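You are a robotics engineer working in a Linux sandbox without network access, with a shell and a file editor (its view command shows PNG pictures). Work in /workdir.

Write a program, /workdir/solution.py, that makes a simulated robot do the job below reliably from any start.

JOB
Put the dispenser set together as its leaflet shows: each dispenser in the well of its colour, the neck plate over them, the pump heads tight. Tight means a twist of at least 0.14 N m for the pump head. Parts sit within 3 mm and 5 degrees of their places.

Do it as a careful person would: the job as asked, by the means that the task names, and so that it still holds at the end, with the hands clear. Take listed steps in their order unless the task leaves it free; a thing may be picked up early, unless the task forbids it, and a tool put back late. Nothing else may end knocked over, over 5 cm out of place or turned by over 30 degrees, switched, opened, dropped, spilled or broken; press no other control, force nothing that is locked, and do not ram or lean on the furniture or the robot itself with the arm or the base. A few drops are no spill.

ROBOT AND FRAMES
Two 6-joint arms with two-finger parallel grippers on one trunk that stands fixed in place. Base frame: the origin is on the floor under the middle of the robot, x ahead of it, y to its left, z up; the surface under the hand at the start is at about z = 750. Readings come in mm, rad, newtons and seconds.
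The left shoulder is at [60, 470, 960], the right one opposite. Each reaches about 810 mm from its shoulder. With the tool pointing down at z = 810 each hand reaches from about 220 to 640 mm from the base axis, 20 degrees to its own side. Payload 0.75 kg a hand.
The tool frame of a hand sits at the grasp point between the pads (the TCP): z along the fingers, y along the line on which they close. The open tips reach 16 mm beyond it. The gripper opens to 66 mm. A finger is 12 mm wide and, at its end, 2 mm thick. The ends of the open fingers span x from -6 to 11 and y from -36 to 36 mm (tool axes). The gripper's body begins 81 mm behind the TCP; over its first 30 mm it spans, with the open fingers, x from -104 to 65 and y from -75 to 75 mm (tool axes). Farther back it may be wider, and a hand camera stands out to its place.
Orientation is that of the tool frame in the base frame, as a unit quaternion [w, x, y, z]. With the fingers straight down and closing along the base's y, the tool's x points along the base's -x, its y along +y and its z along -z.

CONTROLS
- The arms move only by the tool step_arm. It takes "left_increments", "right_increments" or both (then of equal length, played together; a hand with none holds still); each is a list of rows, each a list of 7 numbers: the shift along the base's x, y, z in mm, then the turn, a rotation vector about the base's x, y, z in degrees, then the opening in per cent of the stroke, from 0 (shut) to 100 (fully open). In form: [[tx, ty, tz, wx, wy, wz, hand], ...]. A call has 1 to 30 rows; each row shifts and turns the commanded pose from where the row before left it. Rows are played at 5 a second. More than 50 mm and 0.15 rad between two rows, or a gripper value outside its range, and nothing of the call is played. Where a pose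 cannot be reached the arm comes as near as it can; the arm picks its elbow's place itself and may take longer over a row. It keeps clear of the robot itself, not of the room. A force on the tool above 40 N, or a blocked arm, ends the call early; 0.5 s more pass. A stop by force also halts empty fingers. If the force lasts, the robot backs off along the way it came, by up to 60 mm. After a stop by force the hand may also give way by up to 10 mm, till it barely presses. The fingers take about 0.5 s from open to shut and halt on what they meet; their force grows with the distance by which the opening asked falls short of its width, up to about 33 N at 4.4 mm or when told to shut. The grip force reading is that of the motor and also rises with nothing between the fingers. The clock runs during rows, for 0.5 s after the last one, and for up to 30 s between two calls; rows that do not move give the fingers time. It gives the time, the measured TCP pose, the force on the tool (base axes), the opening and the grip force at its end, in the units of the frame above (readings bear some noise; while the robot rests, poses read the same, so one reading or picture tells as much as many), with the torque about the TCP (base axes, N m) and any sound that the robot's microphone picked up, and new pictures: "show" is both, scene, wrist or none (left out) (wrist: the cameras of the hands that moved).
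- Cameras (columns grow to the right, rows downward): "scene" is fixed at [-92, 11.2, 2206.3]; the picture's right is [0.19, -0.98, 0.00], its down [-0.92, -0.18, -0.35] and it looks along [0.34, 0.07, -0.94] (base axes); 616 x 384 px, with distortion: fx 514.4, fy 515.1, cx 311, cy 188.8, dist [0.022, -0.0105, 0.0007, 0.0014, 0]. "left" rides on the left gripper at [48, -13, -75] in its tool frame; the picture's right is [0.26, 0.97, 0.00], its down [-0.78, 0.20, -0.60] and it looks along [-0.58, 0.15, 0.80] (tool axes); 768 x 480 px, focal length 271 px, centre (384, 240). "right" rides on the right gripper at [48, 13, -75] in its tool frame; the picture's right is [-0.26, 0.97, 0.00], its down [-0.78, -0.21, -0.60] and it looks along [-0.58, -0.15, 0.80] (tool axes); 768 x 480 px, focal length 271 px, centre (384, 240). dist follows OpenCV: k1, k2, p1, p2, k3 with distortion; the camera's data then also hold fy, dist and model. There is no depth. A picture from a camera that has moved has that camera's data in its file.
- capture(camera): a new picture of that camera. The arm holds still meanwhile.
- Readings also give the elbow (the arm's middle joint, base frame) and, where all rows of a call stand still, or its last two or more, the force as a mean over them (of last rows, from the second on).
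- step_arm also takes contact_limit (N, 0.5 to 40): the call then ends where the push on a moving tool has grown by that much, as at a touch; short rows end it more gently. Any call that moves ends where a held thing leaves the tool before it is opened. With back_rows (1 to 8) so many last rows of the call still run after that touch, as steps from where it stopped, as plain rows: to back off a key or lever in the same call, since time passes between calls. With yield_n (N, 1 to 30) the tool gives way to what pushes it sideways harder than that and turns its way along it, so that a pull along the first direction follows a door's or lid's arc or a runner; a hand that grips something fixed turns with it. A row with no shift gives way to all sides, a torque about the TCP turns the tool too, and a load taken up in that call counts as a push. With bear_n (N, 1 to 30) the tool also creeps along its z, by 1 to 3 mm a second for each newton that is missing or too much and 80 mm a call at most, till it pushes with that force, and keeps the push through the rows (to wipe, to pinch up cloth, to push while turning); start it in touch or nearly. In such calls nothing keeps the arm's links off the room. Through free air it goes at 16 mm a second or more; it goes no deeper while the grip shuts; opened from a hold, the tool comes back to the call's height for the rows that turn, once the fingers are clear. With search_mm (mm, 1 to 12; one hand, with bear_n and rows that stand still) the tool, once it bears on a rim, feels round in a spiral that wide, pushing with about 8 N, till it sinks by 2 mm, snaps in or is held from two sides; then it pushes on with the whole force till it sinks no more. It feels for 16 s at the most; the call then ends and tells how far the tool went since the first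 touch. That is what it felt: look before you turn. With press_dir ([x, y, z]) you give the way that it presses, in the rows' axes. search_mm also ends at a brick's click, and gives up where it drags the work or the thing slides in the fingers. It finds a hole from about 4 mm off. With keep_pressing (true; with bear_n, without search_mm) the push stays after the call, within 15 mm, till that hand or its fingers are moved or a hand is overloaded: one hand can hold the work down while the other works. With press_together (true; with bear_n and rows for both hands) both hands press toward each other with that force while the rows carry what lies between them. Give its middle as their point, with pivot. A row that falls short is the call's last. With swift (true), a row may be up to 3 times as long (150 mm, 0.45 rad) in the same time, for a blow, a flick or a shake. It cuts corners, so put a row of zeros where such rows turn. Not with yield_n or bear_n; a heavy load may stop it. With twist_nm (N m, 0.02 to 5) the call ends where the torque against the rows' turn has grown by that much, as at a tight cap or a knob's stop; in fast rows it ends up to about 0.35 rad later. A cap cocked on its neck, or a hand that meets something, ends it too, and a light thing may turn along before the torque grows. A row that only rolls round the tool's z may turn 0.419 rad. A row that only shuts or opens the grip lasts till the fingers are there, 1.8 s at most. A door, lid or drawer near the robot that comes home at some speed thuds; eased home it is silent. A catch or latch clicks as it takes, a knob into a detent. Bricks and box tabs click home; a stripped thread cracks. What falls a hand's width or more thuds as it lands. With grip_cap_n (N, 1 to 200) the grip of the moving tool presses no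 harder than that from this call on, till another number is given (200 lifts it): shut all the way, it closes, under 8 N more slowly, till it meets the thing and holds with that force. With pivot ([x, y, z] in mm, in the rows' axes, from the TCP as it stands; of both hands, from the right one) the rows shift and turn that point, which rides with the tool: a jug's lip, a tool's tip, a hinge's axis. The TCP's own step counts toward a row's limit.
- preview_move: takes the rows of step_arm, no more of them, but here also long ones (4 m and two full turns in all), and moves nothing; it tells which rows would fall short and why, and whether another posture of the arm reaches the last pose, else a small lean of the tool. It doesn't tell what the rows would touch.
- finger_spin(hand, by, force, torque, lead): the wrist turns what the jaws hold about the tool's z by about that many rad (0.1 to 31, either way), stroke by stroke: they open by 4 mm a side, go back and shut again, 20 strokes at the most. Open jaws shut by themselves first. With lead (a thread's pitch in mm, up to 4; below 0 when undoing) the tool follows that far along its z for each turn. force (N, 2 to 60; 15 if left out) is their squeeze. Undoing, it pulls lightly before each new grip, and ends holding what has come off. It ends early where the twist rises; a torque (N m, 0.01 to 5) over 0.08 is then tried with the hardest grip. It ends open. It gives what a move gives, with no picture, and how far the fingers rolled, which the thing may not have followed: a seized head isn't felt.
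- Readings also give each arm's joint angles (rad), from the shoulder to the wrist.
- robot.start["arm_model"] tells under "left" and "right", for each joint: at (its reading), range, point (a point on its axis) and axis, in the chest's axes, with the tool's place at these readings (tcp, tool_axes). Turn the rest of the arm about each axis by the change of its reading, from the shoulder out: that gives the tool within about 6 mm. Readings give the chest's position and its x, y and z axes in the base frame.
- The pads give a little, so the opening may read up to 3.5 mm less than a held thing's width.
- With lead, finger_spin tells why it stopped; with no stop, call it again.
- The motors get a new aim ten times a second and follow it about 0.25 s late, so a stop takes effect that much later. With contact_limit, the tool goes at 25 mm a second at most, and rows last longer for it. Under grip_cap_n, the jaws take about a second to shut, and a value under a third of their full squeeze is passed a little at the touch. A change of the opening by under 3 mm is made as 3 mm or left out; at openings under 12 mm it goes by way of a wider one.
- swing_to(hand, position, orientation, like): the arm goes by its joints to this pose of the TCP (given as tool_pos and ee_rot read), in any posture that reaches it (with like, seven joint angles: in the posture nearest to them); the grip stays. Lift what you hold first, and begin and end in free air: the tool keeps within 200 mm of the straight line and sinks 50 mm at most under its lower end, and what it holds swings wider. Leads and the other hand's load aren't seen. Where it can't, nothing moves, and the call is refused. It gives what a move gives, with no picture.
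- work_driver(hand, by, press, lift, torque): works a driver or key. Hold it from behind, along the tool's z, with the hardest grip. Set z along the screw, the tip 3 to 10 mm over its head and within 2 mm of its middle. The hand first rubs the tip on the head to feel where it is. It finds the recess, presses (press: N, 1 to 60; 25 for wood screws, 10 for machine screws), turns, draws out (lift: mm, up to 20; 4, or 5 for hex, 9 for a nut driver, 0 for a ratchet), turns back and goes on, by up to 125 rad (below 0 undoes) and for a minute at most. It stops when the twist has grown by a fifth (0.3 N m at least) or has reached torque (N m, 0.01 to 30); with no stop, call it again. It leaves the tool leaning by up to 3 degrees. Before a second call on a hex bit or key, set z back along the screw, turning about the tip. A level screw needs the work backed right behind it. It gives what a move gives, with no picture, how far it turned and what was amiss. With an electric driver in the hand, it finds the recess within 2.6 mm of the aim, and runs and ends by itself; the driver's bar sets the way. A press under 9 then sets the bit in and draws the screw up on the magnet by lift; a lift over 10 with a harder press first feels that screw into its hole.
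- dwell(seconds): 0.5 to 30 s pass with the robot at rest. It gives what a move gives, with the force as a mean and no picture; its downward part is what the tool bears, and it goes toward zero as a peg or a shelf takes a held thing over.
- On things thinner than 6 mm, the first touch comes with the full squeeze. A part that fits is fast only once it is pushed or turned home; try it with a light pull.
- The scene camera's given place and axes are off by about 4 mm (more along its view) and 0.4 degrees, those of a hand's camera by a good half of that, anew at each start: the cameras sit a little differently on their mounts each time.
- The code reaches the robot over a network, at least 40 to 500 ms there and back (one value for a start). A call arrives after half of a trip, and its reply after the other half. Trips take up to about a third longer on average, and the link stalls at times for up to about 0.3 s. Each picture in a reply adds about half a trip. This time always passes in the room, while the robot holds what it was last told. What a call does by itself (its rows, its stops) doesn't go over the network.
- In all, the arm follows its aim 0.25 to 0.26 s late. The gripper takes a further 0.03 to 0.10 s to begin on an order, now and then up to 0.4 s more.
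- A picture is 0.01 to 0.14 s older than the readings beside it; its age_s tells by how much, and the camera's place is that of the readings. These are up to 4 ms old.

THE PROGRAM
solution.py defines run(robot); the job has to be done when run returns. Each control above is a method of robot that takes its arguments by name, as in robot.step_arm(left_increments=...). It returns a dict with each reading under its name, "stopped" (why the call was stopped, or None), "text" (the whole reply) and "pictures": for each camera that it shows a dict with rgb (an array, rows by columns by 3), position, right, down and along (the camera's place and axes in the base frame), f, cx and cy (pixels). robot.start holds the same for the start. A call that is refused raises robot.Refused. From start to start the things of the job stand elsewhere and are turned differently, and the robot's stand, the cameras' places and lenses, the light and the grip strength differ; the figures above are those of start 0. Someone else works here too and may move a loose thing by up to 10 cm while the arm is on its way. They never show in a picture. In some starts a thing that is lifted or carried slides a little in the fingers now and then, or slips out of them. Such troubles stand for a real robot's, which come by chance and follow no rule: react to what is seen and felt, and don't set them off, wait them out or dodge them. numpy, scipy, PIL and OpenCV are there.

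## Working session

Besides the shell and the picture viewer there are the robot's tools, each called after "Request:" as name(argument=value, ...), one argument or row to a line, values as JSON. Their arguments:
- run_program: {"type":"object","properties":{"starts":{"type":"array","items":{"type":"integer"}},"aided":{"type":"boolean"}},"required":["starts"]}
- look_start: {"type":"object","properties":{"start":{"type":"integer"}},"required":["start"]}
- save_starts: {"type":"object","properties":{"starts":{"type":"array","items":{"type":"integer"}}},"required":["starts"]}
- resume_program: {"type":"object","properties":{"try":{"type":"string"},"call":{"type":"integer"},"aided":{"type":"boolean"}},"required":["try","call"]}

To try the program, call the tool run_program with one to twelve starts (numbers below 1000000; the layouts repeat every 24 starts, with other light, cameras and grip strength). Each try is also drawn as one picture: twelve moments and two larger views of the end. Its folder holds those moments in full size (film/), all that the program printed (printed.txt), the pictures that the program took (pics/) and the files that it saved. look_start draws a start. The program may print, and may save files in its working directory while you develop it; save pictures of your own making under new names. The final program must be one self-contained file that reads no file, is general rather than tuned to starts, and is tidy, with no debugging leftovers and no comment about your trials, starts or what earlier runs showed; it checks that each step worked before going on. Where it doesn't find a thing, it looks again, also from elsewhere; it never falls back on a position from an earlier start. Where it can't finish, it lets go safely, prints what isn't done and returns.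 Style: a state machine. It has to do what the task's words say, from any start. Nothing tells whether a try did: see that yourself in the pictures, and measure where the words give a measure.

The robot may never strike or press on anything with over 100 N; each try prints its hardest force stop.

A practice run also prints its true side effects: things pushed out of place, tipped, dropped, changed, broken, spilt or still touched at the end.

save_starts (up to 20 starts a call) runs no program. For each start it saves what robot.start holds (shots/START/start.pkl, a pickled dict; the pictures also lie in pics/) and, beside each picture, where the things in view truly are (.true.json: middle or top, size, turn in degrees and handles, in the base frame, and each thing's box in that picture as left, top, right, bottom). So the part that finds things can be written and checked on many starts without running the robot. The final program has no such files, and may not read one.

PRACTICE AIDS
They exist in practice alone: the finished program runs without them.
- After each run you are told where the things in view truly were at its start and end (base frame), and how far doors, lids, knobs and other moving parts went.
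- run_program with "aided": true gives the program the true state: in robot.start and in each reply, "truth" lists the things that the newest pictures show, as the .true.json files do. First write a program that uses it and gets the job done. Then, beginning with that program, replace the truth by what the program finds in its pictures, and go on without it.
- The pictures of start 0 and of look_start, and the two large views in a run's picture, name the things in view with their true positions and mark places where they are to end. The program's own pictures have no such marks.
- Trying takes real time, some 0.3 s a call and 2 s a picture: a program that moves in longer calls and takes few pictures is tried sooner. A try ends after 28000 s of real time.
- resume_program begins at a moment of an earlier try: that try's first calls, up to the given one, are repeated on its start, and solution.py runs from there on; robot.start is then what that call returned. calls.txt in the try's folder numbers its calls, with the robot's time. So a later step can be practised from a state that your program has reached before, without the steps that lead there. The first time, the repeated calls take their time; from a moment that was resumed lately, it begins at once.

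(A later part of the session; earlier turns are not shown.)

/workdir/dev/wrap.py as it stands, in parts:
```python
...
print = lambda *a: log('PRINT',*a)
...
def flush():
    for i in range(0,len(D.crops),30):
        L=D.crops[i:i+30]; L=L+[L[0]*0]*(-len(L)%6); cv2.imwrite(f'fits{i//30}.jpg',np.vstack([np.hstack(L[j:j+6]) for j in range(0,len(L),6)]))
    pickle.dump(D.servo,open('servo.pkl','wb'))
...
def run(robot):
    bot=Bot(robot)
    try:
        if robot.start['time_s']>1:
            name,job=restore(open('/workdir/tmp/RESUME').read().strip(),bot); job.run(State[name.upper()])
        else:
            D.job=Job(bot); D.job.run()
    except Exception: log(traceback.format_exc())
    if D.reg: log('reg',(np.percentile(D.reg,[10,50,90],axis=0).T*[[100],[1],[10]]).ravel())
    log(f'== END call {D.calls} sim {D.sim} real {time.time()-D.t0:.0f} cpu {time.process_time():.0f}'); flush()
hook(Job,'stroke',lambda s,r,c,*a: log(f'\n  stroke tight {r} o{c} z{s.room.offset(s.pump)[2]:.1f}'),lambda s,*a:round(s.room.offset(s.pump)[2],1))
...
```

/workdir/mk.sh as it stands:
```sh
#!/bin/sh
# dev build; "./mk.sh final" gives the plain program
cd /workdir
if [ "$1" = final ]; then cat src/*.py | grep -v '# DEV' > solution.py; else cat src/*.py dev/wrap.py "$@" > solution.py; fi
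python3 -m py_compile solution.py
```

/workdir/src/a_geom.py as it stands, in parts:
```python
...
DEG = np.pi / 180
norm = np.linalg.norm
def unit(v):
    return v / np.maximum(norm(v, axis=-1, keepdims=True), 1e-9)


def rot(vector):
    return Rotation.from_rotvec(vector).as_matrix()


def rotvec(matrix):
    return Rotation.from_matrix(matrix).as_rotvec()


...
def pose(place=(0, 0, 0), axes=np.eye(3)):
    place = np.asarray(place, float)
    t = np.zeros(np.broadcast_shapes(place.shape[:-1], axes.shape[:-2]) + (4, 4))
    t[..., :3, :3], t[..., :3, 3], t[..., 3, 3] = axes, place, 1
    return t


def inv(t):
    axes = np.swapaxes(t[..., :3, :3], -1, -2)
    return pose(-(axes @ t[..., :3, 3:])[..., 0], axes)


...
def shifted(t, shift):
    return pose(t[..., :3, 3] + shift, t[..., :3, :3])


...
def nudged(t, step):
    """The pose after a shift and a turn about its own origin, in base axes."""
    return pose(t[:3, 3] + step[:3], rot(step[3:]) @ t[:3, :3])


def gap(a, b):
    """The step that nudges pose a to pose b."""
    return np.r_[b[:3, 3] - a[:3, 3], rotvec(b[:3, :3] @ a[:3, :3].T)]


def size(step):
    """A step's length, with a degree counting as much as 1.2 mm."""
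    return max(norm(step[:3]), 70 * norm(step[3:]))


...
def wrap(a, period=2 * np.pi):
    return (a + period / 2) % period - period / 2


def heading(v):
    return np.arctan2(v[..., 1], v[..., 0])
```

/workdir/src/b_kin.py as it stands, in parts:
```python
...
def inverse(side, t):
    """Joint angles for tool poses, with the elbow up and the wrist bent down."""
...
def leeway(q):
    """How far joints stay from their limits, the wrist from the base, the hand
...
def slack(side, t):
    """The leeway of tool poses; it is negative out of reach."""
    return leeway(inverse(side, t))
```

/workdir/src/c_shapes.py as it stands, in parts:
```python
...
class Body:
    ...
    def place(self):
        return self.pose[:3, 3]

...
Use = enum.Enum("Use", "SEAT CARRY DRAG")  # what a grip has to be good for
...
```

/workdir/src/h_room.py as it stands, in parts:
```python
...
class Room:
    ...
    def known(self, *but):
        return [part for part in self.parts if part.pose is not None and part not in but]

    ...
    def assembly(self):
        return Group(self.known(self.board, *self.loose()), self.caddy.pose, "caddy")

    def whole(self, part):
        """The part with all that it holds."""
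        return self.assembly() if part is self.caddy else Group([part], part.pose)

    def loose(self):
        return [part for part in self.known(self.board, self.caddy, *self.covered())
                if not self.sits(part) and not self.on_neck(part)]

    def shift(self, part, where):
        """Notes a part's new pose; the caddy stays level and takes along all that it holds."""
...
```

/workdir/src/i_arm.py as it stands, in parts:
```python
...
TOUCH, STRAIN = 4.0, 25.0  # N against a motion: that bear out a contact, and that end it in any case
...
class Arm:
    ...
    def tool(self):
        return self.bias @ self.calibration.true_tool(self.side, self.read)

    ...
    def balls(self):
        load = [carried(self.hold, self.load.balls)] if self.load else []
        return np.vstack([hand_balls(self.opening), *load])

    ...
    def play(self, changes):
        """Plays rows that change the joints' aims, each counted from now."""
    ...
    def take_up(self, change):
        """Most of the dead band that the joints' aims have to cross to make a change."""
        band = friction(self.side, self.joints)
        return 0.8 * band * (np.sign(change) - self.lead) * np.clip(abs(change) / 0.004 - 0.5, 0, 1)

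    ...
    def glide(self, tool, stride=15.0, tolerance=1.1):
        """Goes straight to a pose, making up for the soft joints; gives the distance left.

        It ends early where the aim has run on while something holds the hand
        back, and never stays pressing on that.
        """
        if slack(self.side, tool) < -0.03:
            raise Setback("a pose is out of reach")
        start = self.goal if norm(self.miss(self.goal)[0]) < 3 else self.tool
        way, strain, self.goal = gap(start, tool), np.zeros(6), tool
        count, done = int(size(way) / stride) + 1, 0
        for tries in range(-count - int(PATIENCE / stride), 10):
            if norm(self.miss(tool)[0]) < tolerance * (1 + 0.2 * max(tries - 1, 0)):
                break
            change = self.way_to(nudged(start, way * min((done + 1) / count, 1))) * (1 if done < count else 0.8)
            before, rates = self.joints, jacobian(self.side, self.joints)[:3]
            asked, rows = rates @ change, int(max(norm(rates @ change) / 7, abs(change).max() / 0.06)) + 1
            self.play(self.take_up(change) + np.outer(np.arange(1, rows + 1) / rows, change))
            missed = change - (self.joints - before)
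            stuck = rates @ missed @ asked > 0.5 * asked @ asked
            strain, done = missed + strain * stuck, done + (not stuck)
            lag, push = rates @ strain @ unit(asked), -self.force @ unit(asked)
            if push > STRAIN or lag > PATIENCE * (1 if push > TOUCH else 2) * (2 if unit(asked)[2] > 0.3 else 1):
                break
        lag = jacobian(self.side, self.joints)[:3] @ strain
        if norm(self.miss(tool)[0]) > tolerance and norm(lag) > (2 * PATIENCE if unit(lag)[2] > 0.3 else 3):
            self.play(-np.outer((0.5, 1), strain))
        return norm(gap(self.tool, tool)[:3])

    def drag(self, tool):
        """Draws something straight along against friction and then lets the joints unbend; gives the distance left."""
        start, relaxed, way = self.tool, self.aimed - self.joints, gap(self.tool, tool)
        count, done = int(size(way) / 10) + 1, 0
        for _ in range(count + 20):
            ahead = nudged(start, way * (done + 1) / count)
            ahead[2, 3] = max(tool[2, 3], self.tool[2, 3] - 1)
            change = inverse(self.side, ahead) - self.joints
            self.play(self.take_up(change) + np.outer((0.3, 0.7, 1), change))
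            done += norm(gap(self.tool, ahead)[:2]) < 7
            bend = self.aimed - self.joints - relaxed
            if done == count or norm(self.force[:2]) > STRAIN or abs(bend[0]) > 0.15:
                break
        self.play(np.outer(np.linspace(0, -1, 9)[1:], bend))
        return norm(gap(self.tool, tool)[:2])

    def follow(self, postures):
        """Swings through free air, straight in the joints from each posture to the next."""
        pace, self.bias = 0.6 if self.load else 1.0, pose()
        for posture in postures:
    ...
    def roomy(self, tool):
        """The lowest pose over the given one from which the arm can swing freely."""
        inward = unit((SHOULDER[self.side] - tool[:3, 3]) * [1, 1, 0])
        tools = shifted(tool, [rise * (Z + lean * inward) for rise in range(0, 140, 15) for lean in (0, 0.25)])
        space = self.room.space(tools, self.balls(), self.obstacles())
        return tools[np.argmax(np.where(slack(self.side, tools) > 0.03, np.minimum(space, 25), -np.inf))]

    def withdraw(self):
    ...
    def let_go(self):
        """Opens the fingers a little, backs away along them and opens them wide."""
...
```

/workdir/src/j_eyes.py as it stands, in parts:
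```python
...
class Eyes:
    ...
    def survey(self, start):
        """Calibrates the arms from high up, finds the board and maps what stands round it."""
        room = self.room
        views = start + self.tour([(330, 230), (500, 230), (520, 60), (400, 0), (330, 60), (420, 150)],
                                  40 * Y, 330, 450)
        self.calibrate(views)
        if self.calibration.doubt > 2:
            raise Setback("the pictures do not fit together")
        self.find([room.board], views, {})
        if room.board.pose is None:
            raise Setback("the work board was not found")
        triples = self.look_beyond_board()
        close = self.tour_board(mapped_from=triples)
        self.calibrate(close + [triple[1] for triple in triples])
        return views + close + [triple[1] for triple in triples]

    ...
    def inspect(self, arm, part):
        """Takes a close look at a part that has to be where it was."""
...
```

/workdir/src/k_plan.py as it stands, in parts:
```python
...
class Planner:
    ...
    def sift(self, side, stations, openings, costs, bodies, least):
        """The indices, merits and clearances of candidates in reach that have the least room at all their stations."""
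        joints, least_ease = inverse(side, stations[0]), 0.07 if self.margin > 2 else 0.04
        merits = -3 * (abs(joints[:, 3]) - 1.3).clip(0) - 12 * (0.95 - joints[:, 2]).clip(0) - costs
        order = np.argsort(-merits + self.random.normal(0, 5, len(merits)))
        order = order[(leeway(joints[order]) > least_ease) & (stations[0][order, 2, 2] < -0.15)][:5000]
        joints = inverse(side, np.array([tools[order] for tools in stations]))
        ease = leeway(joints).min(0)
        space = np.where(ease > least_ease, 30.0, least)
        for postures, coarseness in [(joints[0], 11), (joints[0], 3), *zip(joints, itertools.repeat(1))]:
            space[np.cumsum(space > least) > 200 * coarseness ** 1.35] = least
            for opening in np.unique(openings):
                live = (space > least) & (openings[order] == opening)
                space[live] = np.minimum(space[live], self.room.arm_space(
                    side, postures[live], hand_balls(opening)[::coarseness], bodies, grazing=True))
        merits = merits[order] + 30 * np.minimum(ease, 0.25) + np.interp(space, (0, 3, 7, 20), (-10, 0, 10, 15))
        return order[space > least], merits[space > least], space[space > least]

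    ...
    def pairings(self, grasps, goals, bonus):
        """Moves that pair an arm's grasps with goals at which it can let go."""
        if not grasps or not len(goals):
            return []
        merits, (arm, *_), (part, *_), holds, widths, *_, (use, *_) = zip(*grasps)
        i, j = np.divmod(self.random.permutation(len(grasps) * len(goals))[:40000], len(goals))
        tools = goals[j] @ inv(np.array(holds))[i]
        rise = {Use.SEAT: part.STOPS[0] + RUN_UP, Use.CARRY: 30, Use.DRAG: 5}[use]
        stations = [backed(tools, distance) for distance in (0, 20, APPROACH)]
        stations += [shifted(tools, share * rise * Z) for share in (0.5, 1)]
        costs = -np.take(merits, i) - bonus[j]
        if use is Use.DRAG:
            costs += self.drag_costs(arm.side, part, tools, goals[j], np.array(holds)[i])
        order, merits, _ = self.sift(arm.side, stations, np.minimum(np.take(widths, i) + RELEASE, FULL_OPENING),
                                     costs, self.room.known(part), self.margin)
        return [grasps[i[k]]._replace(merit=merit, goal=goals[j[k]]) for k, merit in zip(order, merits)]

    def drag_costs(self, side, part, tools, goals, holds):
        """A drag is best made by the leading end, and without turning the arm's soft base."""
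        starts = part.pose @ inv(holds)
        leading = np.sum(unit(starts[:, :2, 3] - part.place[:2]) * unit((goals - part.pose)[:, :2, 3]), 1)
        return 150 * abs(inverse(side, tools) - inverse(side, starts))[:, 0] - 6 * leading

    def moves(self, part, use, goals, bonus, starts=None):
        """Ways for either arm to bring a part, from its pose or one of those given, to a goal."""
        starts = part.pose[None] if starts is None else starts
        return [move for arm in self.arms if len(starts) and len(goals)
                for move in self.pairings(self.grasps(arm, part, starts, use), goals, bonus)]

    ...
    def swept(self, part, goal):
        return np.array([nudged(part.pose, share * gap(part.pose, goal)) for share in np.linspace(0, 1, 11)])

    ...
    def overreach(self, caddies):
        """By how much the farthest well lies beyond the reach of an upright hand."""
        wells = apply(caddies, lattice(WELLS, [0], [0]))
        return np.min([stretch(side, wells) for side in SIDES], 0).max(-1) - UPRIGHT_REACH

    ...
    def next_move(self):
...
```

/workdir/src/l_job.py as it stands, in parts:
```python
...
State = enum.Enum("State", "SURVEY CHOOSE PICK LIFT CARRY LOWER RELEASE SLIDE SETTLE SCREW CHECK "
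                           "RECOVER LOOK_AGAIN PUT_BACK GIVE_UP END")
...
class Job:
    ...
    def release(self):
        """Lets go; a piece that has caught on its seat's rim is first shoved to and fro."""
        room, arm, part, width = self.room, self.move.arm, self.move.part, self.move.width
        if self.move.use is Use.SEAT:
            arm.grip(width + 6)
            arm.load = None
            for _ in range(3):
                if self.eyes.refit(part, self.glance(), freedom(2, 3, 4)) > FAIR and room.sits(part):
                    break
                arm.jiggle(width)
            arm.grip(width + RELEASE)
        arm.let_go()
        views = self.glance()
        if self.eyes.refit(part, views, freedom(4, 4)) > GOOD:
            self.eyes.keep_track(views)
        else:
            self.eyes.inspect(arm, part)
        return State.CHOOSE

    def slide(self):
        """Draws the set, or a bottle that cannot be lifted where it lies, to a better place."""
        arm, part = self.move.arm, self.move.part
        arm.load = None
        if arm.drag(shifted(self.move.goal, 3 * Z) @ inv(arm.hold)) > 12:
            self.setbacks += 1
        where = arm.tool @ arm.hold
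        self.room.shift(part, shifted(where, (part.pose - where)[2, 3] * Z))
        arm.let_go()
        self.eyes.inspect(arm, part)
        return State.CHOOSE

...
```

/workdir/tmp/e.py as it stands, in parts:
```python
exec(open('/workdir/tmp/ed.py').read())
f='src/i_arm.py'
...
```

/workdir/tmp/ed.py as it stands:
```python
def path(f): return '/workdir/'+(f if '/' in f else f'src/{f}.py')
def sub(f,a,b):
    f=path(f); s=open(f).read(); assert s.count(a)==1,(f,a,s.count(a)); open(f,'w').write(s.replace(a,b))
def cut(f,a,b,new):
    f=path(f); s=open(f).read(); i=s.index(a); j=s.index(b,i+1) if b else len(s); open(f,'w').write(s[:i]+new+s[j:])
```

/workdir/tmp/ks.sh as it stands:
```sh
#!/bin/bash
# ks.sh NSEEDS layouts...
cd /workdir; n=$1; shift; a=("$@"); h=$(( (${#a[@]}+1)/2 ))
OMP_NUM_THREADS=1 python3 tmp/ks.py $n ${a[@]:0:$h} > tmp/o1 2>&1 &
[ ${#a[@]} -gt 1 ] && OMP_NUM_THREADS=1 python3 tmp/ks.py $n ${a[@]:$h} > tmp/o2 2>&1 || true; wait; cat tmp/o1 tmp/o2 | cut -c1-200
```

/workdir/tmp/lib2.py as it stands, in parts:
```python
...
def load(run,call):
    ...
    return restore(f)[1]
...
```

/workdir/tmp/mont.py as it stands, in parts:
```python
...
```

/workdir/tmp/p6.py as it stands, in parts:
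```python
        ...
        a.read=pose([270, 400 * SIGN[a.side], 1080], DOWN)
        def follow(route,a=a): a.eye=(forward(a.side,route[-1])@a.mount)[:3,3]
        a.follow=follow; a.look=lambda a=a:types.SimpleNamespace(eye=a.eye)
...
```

```bash
cd /workdir && cat src/g_find.py src/g_fit.py; cat tmp/ks.py
```

```text
# ----------------------------------------------------------- finding parts

SURE = 0.78  # the merit from which a find counts


class Hull:
    """For each point over the table, the share of the pictures that show a tint there."""

    CORNER, CELL, SHAPE = np.array([160.0, -500.0, TABLE_Z]), 4.0, (156, 270, 48)

    def __init__(self, views, tint, bodies):
        total, count = np.zeros((2, *self.SHAPE[::-1]), np.float32)
        for view in views:
            cover = np.where(view.clear > 0, 0, 1e4).astype(np.float32)
            skins = [apply(body.pose, skin(solid, 30)[:, :3]) for body in bodies for solid in body.solids]
            for points in sorted(skins, key=lambda p: p[:, 2].max()):
                if points[:, 2].max() > TABLE_Z + 22:
                    shadow = cv2.convexHull(view.project(points).astype(np.int32))
                    cv2.fillConvexPoly(cover, shadow, points[:, 2].max())
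            image = np.dstack([view.tint(tint), np.where(view.clear > 0, 1e4 - cover, 0)])
            lens = np.array([[view.f, 0, view.centre[0]], [0, view.f, view.centre[1]], [0, 0, 1]])
            for level in range(self.SHAPE[2]):
                corner = self.CORNER + self.CELL * level * Z
                plane = lens @ view.camera[:3, :3].T @ np.c_[self.CELL * X, self.CELL * Y, corner - view.eye]
                flat = cv2.warpPerspective(image, plane, self.SHAPE[:2], flags=cv2.WARP_INVERSE_MAP)
                seen = 1e4 - flat[..., 1] < corner[2]
                total[level] += seen * flat[..., 0]
                count[level] += seen
        self.share = np.pad((total / (count + 1)).T[1:-1, 1:-1, 1:-1], 1)

    def at(self, points):
        cells = np.clip((points - self.CORNER) / self.CELL + 0.5, 0, np.array(self.SHAPE) - 1).astype(int)
        return self.share[cells[..., 0], cells[..., 1], cells[..., 2]]

    def draw(self, count, random, allowed, width):
        """Random points, mostly where the tint stands out from surroundings of the given width."""
        excess = self.share - 0.8 * ndimage.uniform_filter(self.share, (int(width / self.CELL),) * 2 + (1,))
        cells = np.nonzero(excess >= 0.4 * excess.max())
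        points = self.CORNER + self.CELL * np.transpose(cells)
        odds = excess[cells].astype(float) ** 4 * allowed(points) + 1e-12
        return random.choice(points, count, p=odds / odds.sum())


def guesses(part, hulls, allowed, random):
    """Poses of a resting part at which its marks match the pictures, the best first."""
    def score(poses):
        lowest = (poses[..., 2, :3] @ part.corners[::3].T).min(-1) + poses[..., 2, 3] - TABLE_Z
        lean = np.arccos(abs(poses[..., 2, :3]).max(-1).clip(0, 1)) * (not isinstance(part, Pump))
        return likeness(part, hulls, poses) - 0.01 * abs(lowest - lowest.clip(-2, 12)).clip(0, 15) - 0.3 * lean

    count, (tint, _, points) = 30000, part.marks[0]
    turn, roll, odd = random.uniform(-np.pi, np.pi, (3, count))
    tip = np.choose(np.arange(count) % 4, [0, np.pi / 2, np.pi / 2, odd] if part.extent[2] > part.extent[0]
                    else [0, 0, 0, odd / 6])
    level = np.array([0, 0, 1]) if isinstance(part, Board) else np.ones(3)
    axes = spin(2, turn) @ spin(1, tip * level[0]) @ spin(2, roll * (not isinstance(part, Bottle)))
    places = hulls[tint].draw(count, random, allowed, 5 * np.median(part.extent))
    poses = pose(places, axes) @ pose(-random.choice(points[:, :3], count))
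    if isinstance(part, Board):
        poses[:, 2, 3] = TABLE_Z + 8
    poses = distinct(poses[np.argsort(-score(poses))[:6000]], 15, 25 * DEG, 100)
    for scale in np.geomspace(1, 0.15, 12):
        steps = random.normal(size=(len(poses), 24, 6)) * random.uniform(0, scale, (len(poses), 24, 6))
        steps[:, 0] = 0
        radii = np.sqrt(np.sum(part.extent ** 2) - part.extent ** 2)
        turns = rot((steps[..., 3:] * level * 16 / radii).reshape(-1, 3)).reshape(-1, 24, 3, 3)
        tries = poses[:, None] @ pose(steps[..., :3] * (part.extent / 2.5).clip(8, 30) * [1, 1, level[0]], turns)
        poses = tries[np.arange(len(tries)), score(tries).argmax(1)]
    scores = score(poses) * allowed(poses[:, :3, 3])
    return distinct(poses[np.argsort(-scores)[:np.sum(scores > 0.22)]], 14, 30 * DEG, 12)


def likeness(part, hulls, poses):
    if len(poses) > 3000:
        return np.concatenate([likeness(part, hulls, half) for half in np.array_split(poses, 2)])
    return sum(weight * hulls[tint].at(apply(poses, points[:, :3])).mean(-1) for tint, weight, points in part.marks)


def shoves(part, views, bodies):
    """Poses at which the pictures seem to show a part that has been shoved over the table."""
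    hulls = {tint: Hull(views, tint, bodies) for tint in {mark[0] for mark in part.marks}}
    steps = np.random.default_rng(0).uniform(-1, 1, (40000, 3)) * [120, 120, 45 * DEG]
    poses = pose(part.place + steps * [1, 1, 0], spin(2, steps[:, 2]) @ part.pose[:3, :3])
    return distinct(poses[np.argsort(-likeness(part, hulls, poses))[:2000]], 6, np.pi, 20)


def distinct(poses, shift, turn, count):
    """The first poses that differ in place or in the way of their z and x."""
    kept = []
    while len(poses) and len(kept) < count:
        kept.append(poses[0])
        poses = poses[(norm(poses[:, :3, 3] - poses[0, :3, 3], axis=1) > shift)
                      | (angle(poses[:, :3, 2], poses[0, :3, 2]) > turn)]
    return np.array(kept)


def nearest(views, part, bodies, count=8):
    """The views that show the most of a part."""
    points = apply(part.pose, part.balls[::5, :3])
    sizes = np.array([view.sees(points, bodies).mean() / norm(view.eye - part.place) for view in views])
    return [views[i] for i in np.argsort(-sizes)[:count] if sizes[i] > 0.2 * sizes.max()]


def find_nozzle(pump, views, bodies):
    """Rolls a fitted pump head to where both flanks of its nozzle, which tends to hang low, lie on edges."""
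    rolls = pump.pose @ pose(axes=spin(2, np.arange(0, 360, 2) * DEG))
    points = apply(rolls, lattice(np.arange(11, 23, 1.5), [0], [43]))
    trunk = Body(pump.solids[:-1], pump.pose)
    total, count = np.zeros((2, len(rolls)))
    for view in views:
        along = rolls[:, None, :3, 0]
        across = unit(np.cross(along, points - view.eye))
        half = 2.4 * abs(across @ rolls[:, :3, 1:3]).sum(-1, keepdims=True)
        pixel = 1.5 * norm(view.eye - pump.place) / view.f
        flanks = np.array([points - half * across, points + half * across])
        sharp, rough = (view.contrast(flanks, pixel * way) for way in (across, along))
        seen = view.sees(points.reshape(-1, 3), [trunk, *bodies]).reshape(points.shape[:2])
        total += (np.sqrt((sharp - 2 * rough).clip(0, 0.5)) * seen).sum(-1).min(0)
        count += seen.sum(1)
    merits = ndimage.gaussian_filter1d(total / (count + 6), 1.5, mode="wrap")
    pump.pose = rolls[np.argmax(merits - 0.1 * rolls[:, 2, 0])]


def search(part, views, bodies, allowed, niches):
    """Twins of the part wherever the pictures seem to show it, with their merits, the best first.

    Niches are poses at which much of it would be hidden.
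    """
    hulls = {tint: Hull(views, tint, bodies) for tint in {mark[0] for mark in part.marks}}

    def appraise(guess, chosen, least=0.0):
        twin = part.at(guess)
        quality = fit(twin, chosen, bodies, freedom(4, 250 / max(part.extent)))
        if quality > 0.35:
            if isinstance(part, Pump):
                find_nozzle(twin, chosen, bodies)
            quality = fit(twin, chosen, bodies, freedom(3, 150 / max(part.extent)))
        return quality + 0.5 * max(likeness(part, hulls, twin.pose), least) - 0.3 * (quality < FAIR), twin

    finds = [appraise(niche, nearest(views, part.at(niche), bodies), 0.55) for niche in niches]
    for guess in guesses(part, hulls, allowed, np.random.default_rng(len(views))):
        chosen = nearest(views, part.at(guess), bodies)
        finds += [appraise(guess @ move, chosen) for move in part.ALIKE]
        if any(merit > 1.05 for merit, _ in finds) and not isinstance(part, Pump):
            break
    return sorted(finds, key=lambda find: -find[0])


# ------------------------------------------------- fitting shapes to edges

# Shares of an outline that lie on edges if a part is not there, if it may be, and if it surely is.
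POOR, FAIR, GOOD = 0.4, 0.5, 0.63


class Evidence:
    """The edges that pictures show near a part's outline.

    Each visible outline sample has a row in: offsets and weights of the edges
    across it (pixels, 0 to 1), and slopes of its place with the part's motion.
    """

    def __init__(self, part, views, bodies, reach):
        self.views, self.counts = [], []
        steps = np.arange(-reach - 2, reach + 2.1, 0.5)
        points, slopes, profiles = [np.zeros((0, 3))], [np.zeros((0, 3))], [np.zeros((0, len(steps), 3))]
        for view in views:
            spots, ways = part.outline(view.eye)
            seen = view.sees(spots, bodies) & ~part.hides(spots, view.eye, -0.2)
            spots, ways = spots[seen], ways[seen]
            pixels = view.project(spots)
            along = view.project(spots + ways) - pixels
            keep = norm(along, axis=1) > 0.3
            if keep.sum() < 5:
                continue
            spots, pixels, along = spots[keep], pixels[keep], unit(along[keep])
            across = along[:, ::-1] * [1, -1]
            combs = pixels[:, None] + steps[:, None] * across[:, None]
            profiles.append(view.pick(view.rgb, combs + np.multiply.outer([-1, 0, 1], along[:, None])).mean(0))
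            slopes.append(np.sum((view.project(spots[:, None] + np.eye(3)) - pixels[:, None]) * across[:, None], 2))
            points.append(spots)
            self.views.append(view)
            self.counts.append(len(spots))
        self.points, slopes = np.vstack(points), np.vstack(slopes)
        self.slopes = np.c_[slopes, np.cross(self.points - part.place, slopes)]
        profiles = np.vstack(profiles)
        strength = norm(profiles[:, 3:] - profiles[:, :-3], axis=2)
        before, at, after = strength[:, :-2], strength[:, 1:-1], strength[:, 2:]
        faint = 4 + 0.08 * profiles[:, 2:-3].mean(2)
        weights = np.where((at > before) & (at >= after), at ** 2 / (at ** 2 + faint ** 2), 0)
        offsets = steps[2:-3] + 0.25 + 0.25 * (after - before) / np.maximum(2 * at - before - after, 1e-3)
        order = np.argsort(-weights, axis=1)[:, :1 + reach // 2]
        self.weights, self.offsets = (np.take_along_axis(a, order, 1) for a in (weights, offsets))
        self.reach = reach

    def agreement(self, moves, width):
        """The share of the outline that lies on edges after each move of the part."""
        ticks = np.arange(-4 * self.reach, 4 * self.reach + 1, dtype=np.float32) / 4
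        table = np.zeros((len(self.points), len(ticks)), np.float32)
        for weight, offset in zip(np.float32(self.weights.T), np.float32(self.offsets.T)):
            table = np.maximum(table, weight[:, None] * (1 - ((ticks - offset[:, None]) / (2 * width)) ** 2))
        table[:, [0, -1]] = 0
        columns = np.clip(np.float32(4 * moves) @ np.float32(self.slopes.T) + len(ticks) / 2, 0, len(ticks) - 1)
        return table.take(columns.astype(np.int32) + len(ticks) * np.arange(len(table))).sum(1) / (len(table) + 5)

    def pulls(self, move, width):
        """Each sample's distance from its likeliest edge after a move, and the trust in that."""
        misses = self.offsets - (self.slopes @ move)[:, None]
        trust = self.weights * np.exp(-0.5 * (misses / width) ** 2)
        return misses[np.arange(len(misses)), trust.argmax(1)], trust.max(1)


def freedom(shift, turn, lift=None, lean=None):
    """How far a part may be off, as rows of moves in base axes."""
    return np.diag([shift, shift, lift or shift, *np.array([lean or turn, lean or turn, turn]) * DEG])


def fit(part, views, bodies, play, rounds=(2.0, 1.0)):
    """Moves the part to where its outline meets the edges; gives the share that does."""
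    random, start = np.random.default_rng(0), part.pose
    for width in rounds:
        evidence = Evidence(part, views, bodies, int(6 * width))
        moves = random.normal(size=(500, len(play))) @ play * (width / rounds[0]) ** 1.5
        moves[0] = 0
        for blur in (1, 1, 0.7, 0.5):
            best = moves[np.argsort(-evidence.agreement(moves, width * blur), kind="stable")[:16]]
            moves = np.vstack([best, np.repeat(best[:8], 25, 0)
                               + random.normal(0, 0.17, (200, 16)) @ (best - best.mean(0))])
        part.pose = nudged(part.pose, best[0])
    prior = np.linalg.inv(play.T @ play + freedom(0.2, 0.2) ** 2)
    for width in (1.0, 0.7):
        evidence, move = Evidence(part, views, bodies, 3), np.zeros(6)
        for _ in range(5):
            miss, trust = evidence.pulls(move, width)
            weighted = evidence.slopes.T * trust
            move += np.linalg.solve(weighted @ evidence.slopes + prior,
                                    weighted @ miss - prior @ (gap(start, part.pose) + move))
        part.pose = nudged(part.pose, move)
    return evidence.agreement(move[None], 0.7)[0]


def best_fit(part, poses, views, bodies, play, enough=1.0, handicap=0.0):
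    """The quality and pose of the best fit from the poses, or of the first that is good enough.

    A fit far from the part's own pose has to be better by the handicap.
    """
    fits = []
    for twin in map(part.at, poses):
        quality = fit(twin, views, bodies, play)
        fits.append((quality - handicap * min(size(gap(part.pose, twin.pose)) / 30, 1), quality, twin.pose))
        if fits[-1][0] > enough:
            break
    return max(fits, key=lambda item: item[0])[1:]


exec(open('/workdir/tmp/kd.py').read())
import pickle
def start(r,seed):
    job=restore(f'/workdir/tmp/jobs/{r}.pkl')[1]; room,P=job.room,job.planner; R=P.random=np.random.default_rng(seed); P.moved=[]
    if seed>=100:   # another layout: shift everything, then shove some things
        M=pose(room.board.place+R.uniform(-1,1,3)*[25,40,0],spin(2,R.uniform(-3,3)*DEG))@pose(-room.board.place)
        for p in room.parts: p.pose=M@p.pose
        room.terrain.build(apply(M,job.eyes.cloud),room.board,[])
        for p in R.permutation(room.pieces)[:3]:
            for _ in range(30):
                w=nudged(p.pose,R.uniform(-1,1,6)*[60,60,0,0,0,.5]); h=[room.height(apply(t,p.corners)).min() for t in (w,p.pose)]
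                if abs(h[0]-h[1])<1 and abs(h[1])<3 and room.space(shifted(w,3*Z)[None],p.balls,room.known(p),True)[0]>8: p.pose=w; break
    return job,room,P,R
if __name__=='__main__':
 for r in sys.argv[2:] or range(24):
  if not os.path.exists(f'/workdir/tmp/jobs/{r}.pkl'): continue
  for seed in map(int,sys.argv[1].split(',')):
    job,room,P,R=start(r,seed); out=[]; t=time.time()
    for k in range(24):
        if not room.loose(): break
        try: m=P.next_move()
        except Setback: out.append('STUCK '+room.loose()[0].name[:3]); room.terrain.field=None; pickle.dump(('choose',job,D.off,0),open(f'/workdir/tmp/jobs/s{r}_{seed}.pkl','wb')); break
        out.append(f"{m.arm.side[0]}:{m.part.name[:3]}{'' if m.use is Use.SEAT else '~' if m.use is Use.DRAG else '>' if m.goal[2,2]>.5 else '_'}{'!' if P.margin<1 else ''}")
        if m.part is room.caddy: a,b=(inverse(m.arm.side,t@inv(m.hold)) for t in (m.origin,m.goal)); out[-1]+=f'{norm((m.goal-m.origin)[:3,3]):.0f}/{abs(a-b)[0]*570:.0f}'
        room.shift(m.part,m.goal if m.use is Use.SEAT else nudged(m.goal,R.normal(size=6)*[4,4,0,0,0,(5 if isinstance(m.part,Pump) else 2)*DEG]))
    print(f'{r}/{seed} {time.time()-t:.0f}s',' '.join(out).replace('pum','P').replace('nec','N').replace('tea','t').replace('ora','o').replace('pur','p').replace('cad','C').replace(':',''),flush=True)
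```

```bash
cd /workdir && python3 - <<'E'
exec(open('tmp/ed.py').read())
sub('a_geom','''def size(step):''','''def between(a, b, share):
    """Poses a share of the straight way from a to b."""
    turns = rotvec(b[..., :3, :3] @ np.swapaxes(a[..., :3, :3], -1, -2))
    return pose((a + share * (b - a))[..., :3, 3], rot(share * turns) @ a[..., :3, :3])


def size(step):''')
sub('b_kin','''    return leeway(inverse(side, t))
''','''    return leeway(inverse(side, t))


def adjoin(side, a, b):
    """Whether the arm gets straight from one tool pose to another without a joint swinging round."""
    return abs(inverse(side, b) - inverse(side, a)).max(-1) < 1.5
''')
sub('h_room','''    def loose(self):''','''    def apart_from(self, part):
        return self.known(*self.whole(part).parts)

    def loose(self):''')
sub('k_plan','''            costs += self.drag_costs(arm.side, part, tools, goals[j], np.array(holds)[i])
''','''            starts = part.pose @ inv(np.array(holds))[i]
            stations += [between(starts, tools, share) for share in (0.25, 0.5, 0.75)]
            costs += self.drag_costs(arm.side, part, starts, tools, goals[j])
''')
sub('k_plan','''                                     costs, self.room.known(part), self.margin)''','''                                     costs, self.room.apart_from(part), self.margin)''')
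cut('k_plan','    def drag_costs','    def moves','''    def drag_costs(self, side, part, starts, ends, goals):
        """A drag is best made by the leading end, and without turning the arm's soft base."""
        leading = np.sum(unit(starts[:, :2, 3] - part.place[:2]) * unit((goals - part.pose)[:, :2, 3]), 1)
        costs = 150 * abs(inverse(side, ends) - inverse(side, starts))[:, 0] - 6 * leading
        return np.where(adjoin(side, starts, ends), costs, np.inf)

''')
sub('k_plan','''        order = np.argsort(-merits + self.random.normal(0, 5, len(merits)))
''','''        order = np.argsort(-merits + self.random.normal(0, 5, len(merits)))[:np.isfinite(merits).sum()]
''')
sub('k_plan','''        room = self.room
        others = room.known(*room.assembly().parts) if part is room.caddy else room.known(part)
        ways = np.array([self.swept(part, goal) for goal in goals]).reshape(-1, 11, 4, 4)
        space = room.space(shifted(ways, 12 * Z), part.balls[::2], others, grazing=True)
''','''        room = self.room
        ways = np.array([self.swept(part, goal) for goal in goals]).reshape(-1, 11, 4, 4)
        space = room.space(shifted(ways, 12 * Z), part.balls[::2], room.apart_from(part), grazing=True)
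''')
cut('i_arm','    def drag(','    def follow','''    def drag(self, tool):
        """Draws something straight along against friction and then lets the joints unbend; gives the distance left."""
        start, relaxed, bend = self.tool, self.aimed - self.joints, np.zeros(6)
        count, done = int(size(gap(start, tool)) / 10) + 1, 0
        for _ in range(count + 20):
            ahead = between(start, tool, (done + 1) / count)
            ahead[2, 3] = max(tool[2, 3], self.tool[2, 3] - 1)
            if slack(self.side, ahead) < 0:
                break
            change = inverse(self.side, ahead) - self.joints
            self.play(self.take_up(change) + np.outer((0.3, 0.7, 1), change))
            done += norm(gap(self.tool, ahead)[:2]) < 7
            bend = self.aimed - self.joints - relaxed
            if done == count or norm(self.force[:2]) > STRAIN or abs(bend[0]) > 0.15:
                break
        self.play(np.outer(np.linspace(0, -1, 9)[1:], bend))
        return norm(gap(self.tool, tool)[:2])

''')
sub('i_arm','''        if slack(self.side, tool) < -0.03:
''','''        if slack(self.side, tool) < min(leeway(self.joints), 0) - 0.03 or not adjoin(self.side, self.tool, tool):
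''')
sub('i_arm','''        return tools[np.argmax(np.where(slack(self.side, tools) > 0.03, np.minimum(space, 25), -np.inf))]
''','''        in_reach = (slack(self.side, tools) > 0.03) & adjoin(self.side, tool, tools)
        return tools[np.argmax(np.where(in_reach, np.minimum(space, 25), -np.inf))]
''')
cut('l_job','''        if arm.drag(shifted''','''        arm.let_go()
        self.eyes.inspect(arm, part)
        return State.CHOOSE

    def straddle''','''        try:
            if arm.drag(shifted(self.move.goal, 3 * Z) @ inv(arm.hold)) > 12:
                self.setbacks += 1
        finally:
            where = arm.tool @ arm.hold
            self.room.shift(part, shifted(where, (part.pose - where)[2, 3] * Z))
''')
sub('dev/wrap.py',"""cpu {time.process_time():.0f}'); flush()""","""cpu {time.process_time():.0f} rss {__import__("resource").getrusage(0).ru_maxrss//1024}'); flush()""")
E
./mk.sh && cat > tmp/t200.py <<'E'
exec(open('/workdir/tmp/lib2.py').read())
for seed in range(4):
    job=load('037_start200',407); P=job.planner; P.random=np.random.default_rng(seed); t=time.time()
    m=P.next_move()
    a,b=m.origin@inv(m.hold),m.goal@inv(m.hold)
    np.set_printoptions(precision=2)
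    print(time.time()-t, P.overreach(job.room.caddy.pose))
    for s in (0,.5,1): print(inverse(m.arm.side,between(a,b,s)),slack(m.arm.side,between(a,b,s)).round(2))
import resource; print(resource.getrusage(0).ru_maxrss//1024)
E
python3 tmp/t200.py
```

```text
  plan 3.0 right pump head merit 64 w5/24 from [368.3 -64.5 774.5] tilt 28 to [332.9  -6.9 773. ] tilt 27 at [-10.1   6.7  -7.6]
4.580239772796631 21.432897434903907
[ 1.07  0.63  1.68 -0.67  0.59  0.05] 0.34
[ 1.16  0.73  1.49 -0.62  0.81  0.24] 0.49
[ 1.22  0.86  1.24 -0.55  1.05  0.39] 0.36
  plan 3.0 left pump head merit 64 w5/24 from [368.35 -64.49 774.46] tilt 43 to [372.21 149.08 772.99] tilt 43 at [-11.9    4.    -4.95]
4.049288511276245 21.432897434903907
[-1.23  0.88  1.31  0.99  0.69 -0.24] 0.34
[-0.83  0.61  1.9  -1.8   0.3  -2.79] 0.05
[-0.47  0.72  1.67 -0.87  1.09 -2.67] 0.38
  plan 3.0 right pump head merit 64 w5/24 from [368.35 -64.49 774.46] tilt 28 to [328.72  27.62 773.09] tilt 28 at [-10.67   6.92  -7.71]
4.612671613693237 21.432897434903907
[ 1.08  0.64  1.68 -0.69  0.61  0.06] 0.36
[ 1.17  0.75  1.44 -0.62  0.81  0.15] 0.47
[ 1.25  0.91  1.14 -0.55  1.03  0.21] 0.31
  plan 3.0 left pump head merit 64 w5/24 from [368.35 -64.49 774.46] tilt 26 to [361.4  141.11 773.04] tilt 27 at [-10.82   7.37  -6.57]
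3.833983898162842 21.432897434903907
[-1.17  0.96  1.01  0.47  0.97  0.23] 0.26
[-0.88  0.63  1.68 -0.44  0.45  2.25] 0.2
[-0.62  0.69  1.58 -0.51  1.07 -2.71] 0.34
215
```

```bash
cd /workdir && cat > tmp/t200.py <<'E'
exec(open('/workdir/tmp/lib2.py').read())
for seed in range(4):
    job=load('037_start200',407); P=job.planner; room=job.room; R=P.random=np.random.default_rng(seed); t=time.time()
    if not seed:
        for p in room.known(): print(p.name,p.place,round(heading(p.pose[:3,0])/DEG))
    print('seed',seed)
    for k in range(12):
        if not room.loose(): break
        m=P.next_move()
        if m.use is Use.DRAG:
            a,b=m.origin@inv(m.hold),m.goal@inv(m.hold)
            print('    ',[(inverse(m.arm.side,between(a,b,s))*100).round().astype(int).tolist() for s in (0,.5,1)])
        room.shift(m.part,m.goal if m.use is Use.SEAT else nudged(m.goal,R.normal(size=6)*[4,4,0,0,0,(5 if isinstance(m.part,Pump) else 2)*DEG]))
import resource; print(resource.getrusage(0).ru_maxrss//1024)
E
python3 tmp/t200.py | cut -c1-150
```

```text
work board [388.7 -42.1 758.3] -91
caddy [434.4 -42.3 780.1] -91
teal dispenser [435.8  15.7 823.2] -1
orange dispenser [434.6 -42.3 823.1] -91
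purple dispenser [ 433.5 -100.3  823.1] 179
neck plate [435.4 -41.6 858.8] -91
pump head [ 333.9 -269.7  814.5] 83
pump head [368.3 -64.5 774.5] -3
pump head [ 385.2 -204.4  777.4] 90
seed 0
  plan 3.0 right pump head merit 64 w5/24 from [368.3 -64.5 774.5] tilt 28 to [332.9  -6.9 773. ] tilt 27 at [-10.1   6.7  -7.6]
  plan 3.0 left caddy merit -13 w58/66 from [434.4 -42.3 780.1] tilt 40 to [399.6 -28.7 779.2] tilt 40 at [-82.3  -0.    9.2]
     [[-67, 78, 148, -98, 67, 165], [-69, 73, 159, -105, 62, 171], [-70, 68, 169, -112, 58, 177]]
  plan 3.0 right pump head merit 38 w29/48 from [330.9  -9.8 773. ] tilt 26 to [393.3 -29.6 863.2] tilt 68 at [-7.7  7.7 16.1]
  plan 3.0 right pump head merit 31 w29/48 from [ 333.9 -269.7  814.5] tilt 9 to [390.8 -87.6 863.2] tilt 9 at [-1.8  4.7 25.7]
  plan 3.0 right pump head merit 49 w5/19 from [ 385.2 -204.4  777.4] tilt 25 to [358.7 111.8 773. ] tilt 32 at [ -0.4  10.4 -38.5]
  plan 3.0 left pump head merit 41 w29/48 from [365.4 114.8 773. ] tilt 25 to [395.7  28.3 863.3] tilt 65 at [-2.3  5.7 14.5]
seed 1
  plan 3.0 left pump head merit 64 w5/24 from [368.3 -64.5 774.5] tilt 43 to [372.2 149.1 773. ] tilt 43 at [-11.9   4.   -5. ]
  plan 3.0 left caddy merit -8 w58/66 from [434.4 -42.3 780.1] tilt 35 to [366.3  -3.5 779.5] tilt 35 at [-80.2  -0.   10.3]
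     [[-70, 78, 142, -77, 69, 144], [-70, 70, 158, -84, 68, 158], [-70, 64, 171, -91, 67, 173]]
  plan 3.0 left pump head merit 43 w29/48 from [373.7 145.2 773. ] tilt 41 to [365.7  -0.3 863.5] tilt 48 at [-4.   7.4 18.3]
  plan 3.0 right pump head merit 32 w29/48 from [ 333.9 -269.7  814.5] tilt 0 to [352.8 -56.9 863.5] tilt 2 at [ 3.8  0.7 26.4]
  plan 3.0 right pump head merit 50 w5/19 from [ 385.2 -204.4  777.4] tilt 20 to [ 462.4 -140.   772.1] tilt 17 at [-1.5 12.9 -9.8]
  plan 3.0 right pump head merit 26 w29/43 from [ 462.  -140.2  772.1] tilt 22 to [378.6  56.2 863.4] tilt 68 at [-3.1  5.8 14.3]
seed 2
  plan 3.0 right pump head merit 64 w5/24 from [368.3 -64.5 774.5] tilt 28 to [328.7  27.6 773.1] tilt 28 at [-10.7   6.9  -7.7]
  plan 3.0 left caddy merit -12 w58/66 from [434.4 -42.3 780.1] tilt 28 to [381.2 -19.5 779.4] tilt 28 at [-79.1  -0.   19.4]
     [[-73, 78, 135, -55, 77, 122], [-73, 74, 143, -59, 78, 135], [-73, 70, 150, -63, 80, 148]]
  plan 3.0 left pump head merit 36 w29/43 from [327.1  24.6 773.1] tilt 25 to [384.5 -20.5 863.4] tilt 76 at [-7.6  6.1 21.5]
  plan 3.0 right pump head merit 32 w29/48 from [ 333.9 -269.7  814.5] tilt 5 to [370.3 -76.8 863.4] tilt 3 at [ 2.8  0.7 26.7]
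  plan 3.0 right pump head merit 44 w5/14 from [ 385.2 -204.4  777.4] tilt 33 to [356.8 134.1 773.1] tilt 42 at [ -0.3   5.7 -39.1]
  plan 3.0 left pump head merit 41 w29/48 from [356.2 136.6 773.1] tilt 42 to [398.6  35.7 863.3] tilt 48 at [-3.9  6.4 17.5]
seed 3
  plan 3.0 left pump head merit 64 w5/24 from [368.3 -64.5 774.5] tilt 26 to [361.4 141.1 773. ] tilt 27 at [-10.8   7.4  -6.6]
  plan 3.0 left caddy merit -3 w58/66 from [434.4 -42.3 780.1] tilt 40 to [396.9 -26.6 779.3] tilt 40 at [-83.1  -0.   12. ]
     [[-67, 77, 149, -99, 67, 165], [-67, 74, 155, -102, 68, 173], [-67, 71, 162, -105, 68, 180]]
  plan 3.0 left pump head merit 42 w29/48 from [361.  139.9 773. ] tilt 14 to [404.8 -30.6 863.3] tilt 77 at [-1.8  4.  20.1]
  plan 3.0 right pump head merit 31 w29/48 from [ 333.9 -269.7  814.5] tilt 1 to [396.5 -88.  863.2] tilt 1 at [ 3.4 -1.2 26. ]
  plan 3.0 right pump head merit 52 w5/24 from [ 385.2 -204.4  777.4] tilt 30 to [354.5 102.  773. ] tilt 38 at [ -0.5  12.9 -36.2]
  plan 3.0 left pump head merit 41 w29/48 from [356.7 105.  773. ] tilt 45 to [413.1  26.8 863.3] tilt 45 at [-2.5  7.4 18.2]
215
```

```bash
cd /workdir && time bash tmp/ks.sh 1,101 $(seq 0 23)
```

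```text
Still running in the background as job /tmp/bash_jobs.1000/95f97f8a6310 (pid 28888).
```

```bash
cat /tmp/bash_jobs.1000/95f97f8a6310/stdout /tmp/bash_jobs.1000/95f97f8a6310/stderr
```

```text
0/1 20s lp> rp lo lt lP_ lN rC~102/1 lP rP rP_ lP
0/101 20s lp> rp lo lt lN rC~82/53 rP rP rP_ rP
1/1 17s lp lo lt rN rC~130/86 lP rP rP_ lP
1/101 27s lp lo> ro lt> lt rN rC~126/126 lP rP rP_ rP_ lP
2/1 11s lp lo lt lN rP lP lP_ lP
2/101 13s lp lo lt lN rP rP lP_ lP
3/1 20s lp lo lt lN lC~121/3 rP rP_ rP rP_ lP_ lP
3/101 34s lp> lp lo lt lN lC~132/4 rP rP_ lP rP_ lP
4/1 14s lt lp lo lP_ lN lP lP_ lP rP_ rP
4/101 32s lt lp lo STUCK N
5/1 11s lp lo lt lP_ rN lP rP rP_ lP
5/101 17s lp lo lt rN lC~27/4 lP rP rP_ lP
6/1 40s lp lo lt~! lt~ lt_ lt lP_ rN lC~64/1 lP lP rP_ lP
6/101 23s lp lo STUCK t
7/1 19s lo lp lt lN lC~93/0 rP rP_ rP rP_ lP
7/101 54s lo lp> lp> lp> lp> lp> lp> lp> lp> lp> lp> lp> lp> lp> lp> lp> lp> lp> lp> lp> lp> lp> lp> lp>
8/1 31s rp lt lo_ lo> lo rN lP_ lC~52/1 lP rP rP_ lP
8/101 23s lp lt lo_ ro lN> rN lC~106/1 rP rP rP_ rP
9/1 31s lo lt lp lP_ lN lC~41/5 lP rP_ rP rP_ lP
9/101 24s lo lt lp lP_ lN lC~56/0 lP rP_ rP rP_ lP_ lP
10/1 20s lt~ lt_ rt lp lo lP_ lN lP rP_ lP rP_ lP
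10/101 16s lt_ lt lp lo lN lP rP_ lP rP_ lP
11/1 29s lt_ rt lp lo lP_ lN lC~38/1 lP_ lP rP_ lP lP_ lP
11/101 41s lt_ lt lp lo lN lC~41/57 lC~10/6 lP_ lP rP_ lP rP_ lP
12/1 39s lp lo lt lP_ rN lC~66/27 lP rP_ rP rP_ lP
12/101 18s rp lo lt rN lC~105/0 rP rP rP_ rP
13/1 15s rp lo lt rP_ lN lC~19/35 lP rP rP
13/101 18s rp lo lt rP_ lN lC~100/101 lP rP rP_ lP
14/1 13s lp lo lt rP_ rN lP rP rP_ lP
14/101 16s lp lo lt rN lC~34/0 lP rP rP_ lP
15/1 17s lt lo lp lP_ lP_ lP_ lN lC~25/17 lP lP lP
15/101 26s lt lo lp lN lC~61/6 lP lP_ lP lP_ lP
16/1 24s lp lo lt lP_ lN lP_ lP_ lP_ lC~92/20 lP lP rP_ lP
16/101 17s lp lo lt lN lC~159/31 lP rP_ lP rP_ lP
18/1 18s lp lo lt lP_ lP_ rN rC~36/3 lP lP lP
18/101 22s lp lo lt rN lP_ lC~37/1 lP rP rP_ lP
19/1 23s lp lo lt lN lC~48/5 rP rP_ rP rP_ lP
19/101 18s lp lo lt rN lC~47/1 rP rP lP_ lP
20/1 32s lp lo lt_ lt rN lP_ lC~163/13 rP rP_ rP lP
20/101 22s lp> rp lo STUCK t
21/1 15s lt> lt lo lp lN lC~101/6 rP rP rP_ rP
21/101 18s lt> lt lo lp rN> lN lC~116/6 rP rP rP_ lP
22/1 31s lo_ lo lp lt lP_ lN lP rP_ lP lC~42/5 rP_ lP
22/101 21s lo_ lo lp lt lN lC~50/0 lP rP lP_ lP

real	9m53.930s
user	16m50.001s
sys	0m2.874s
```

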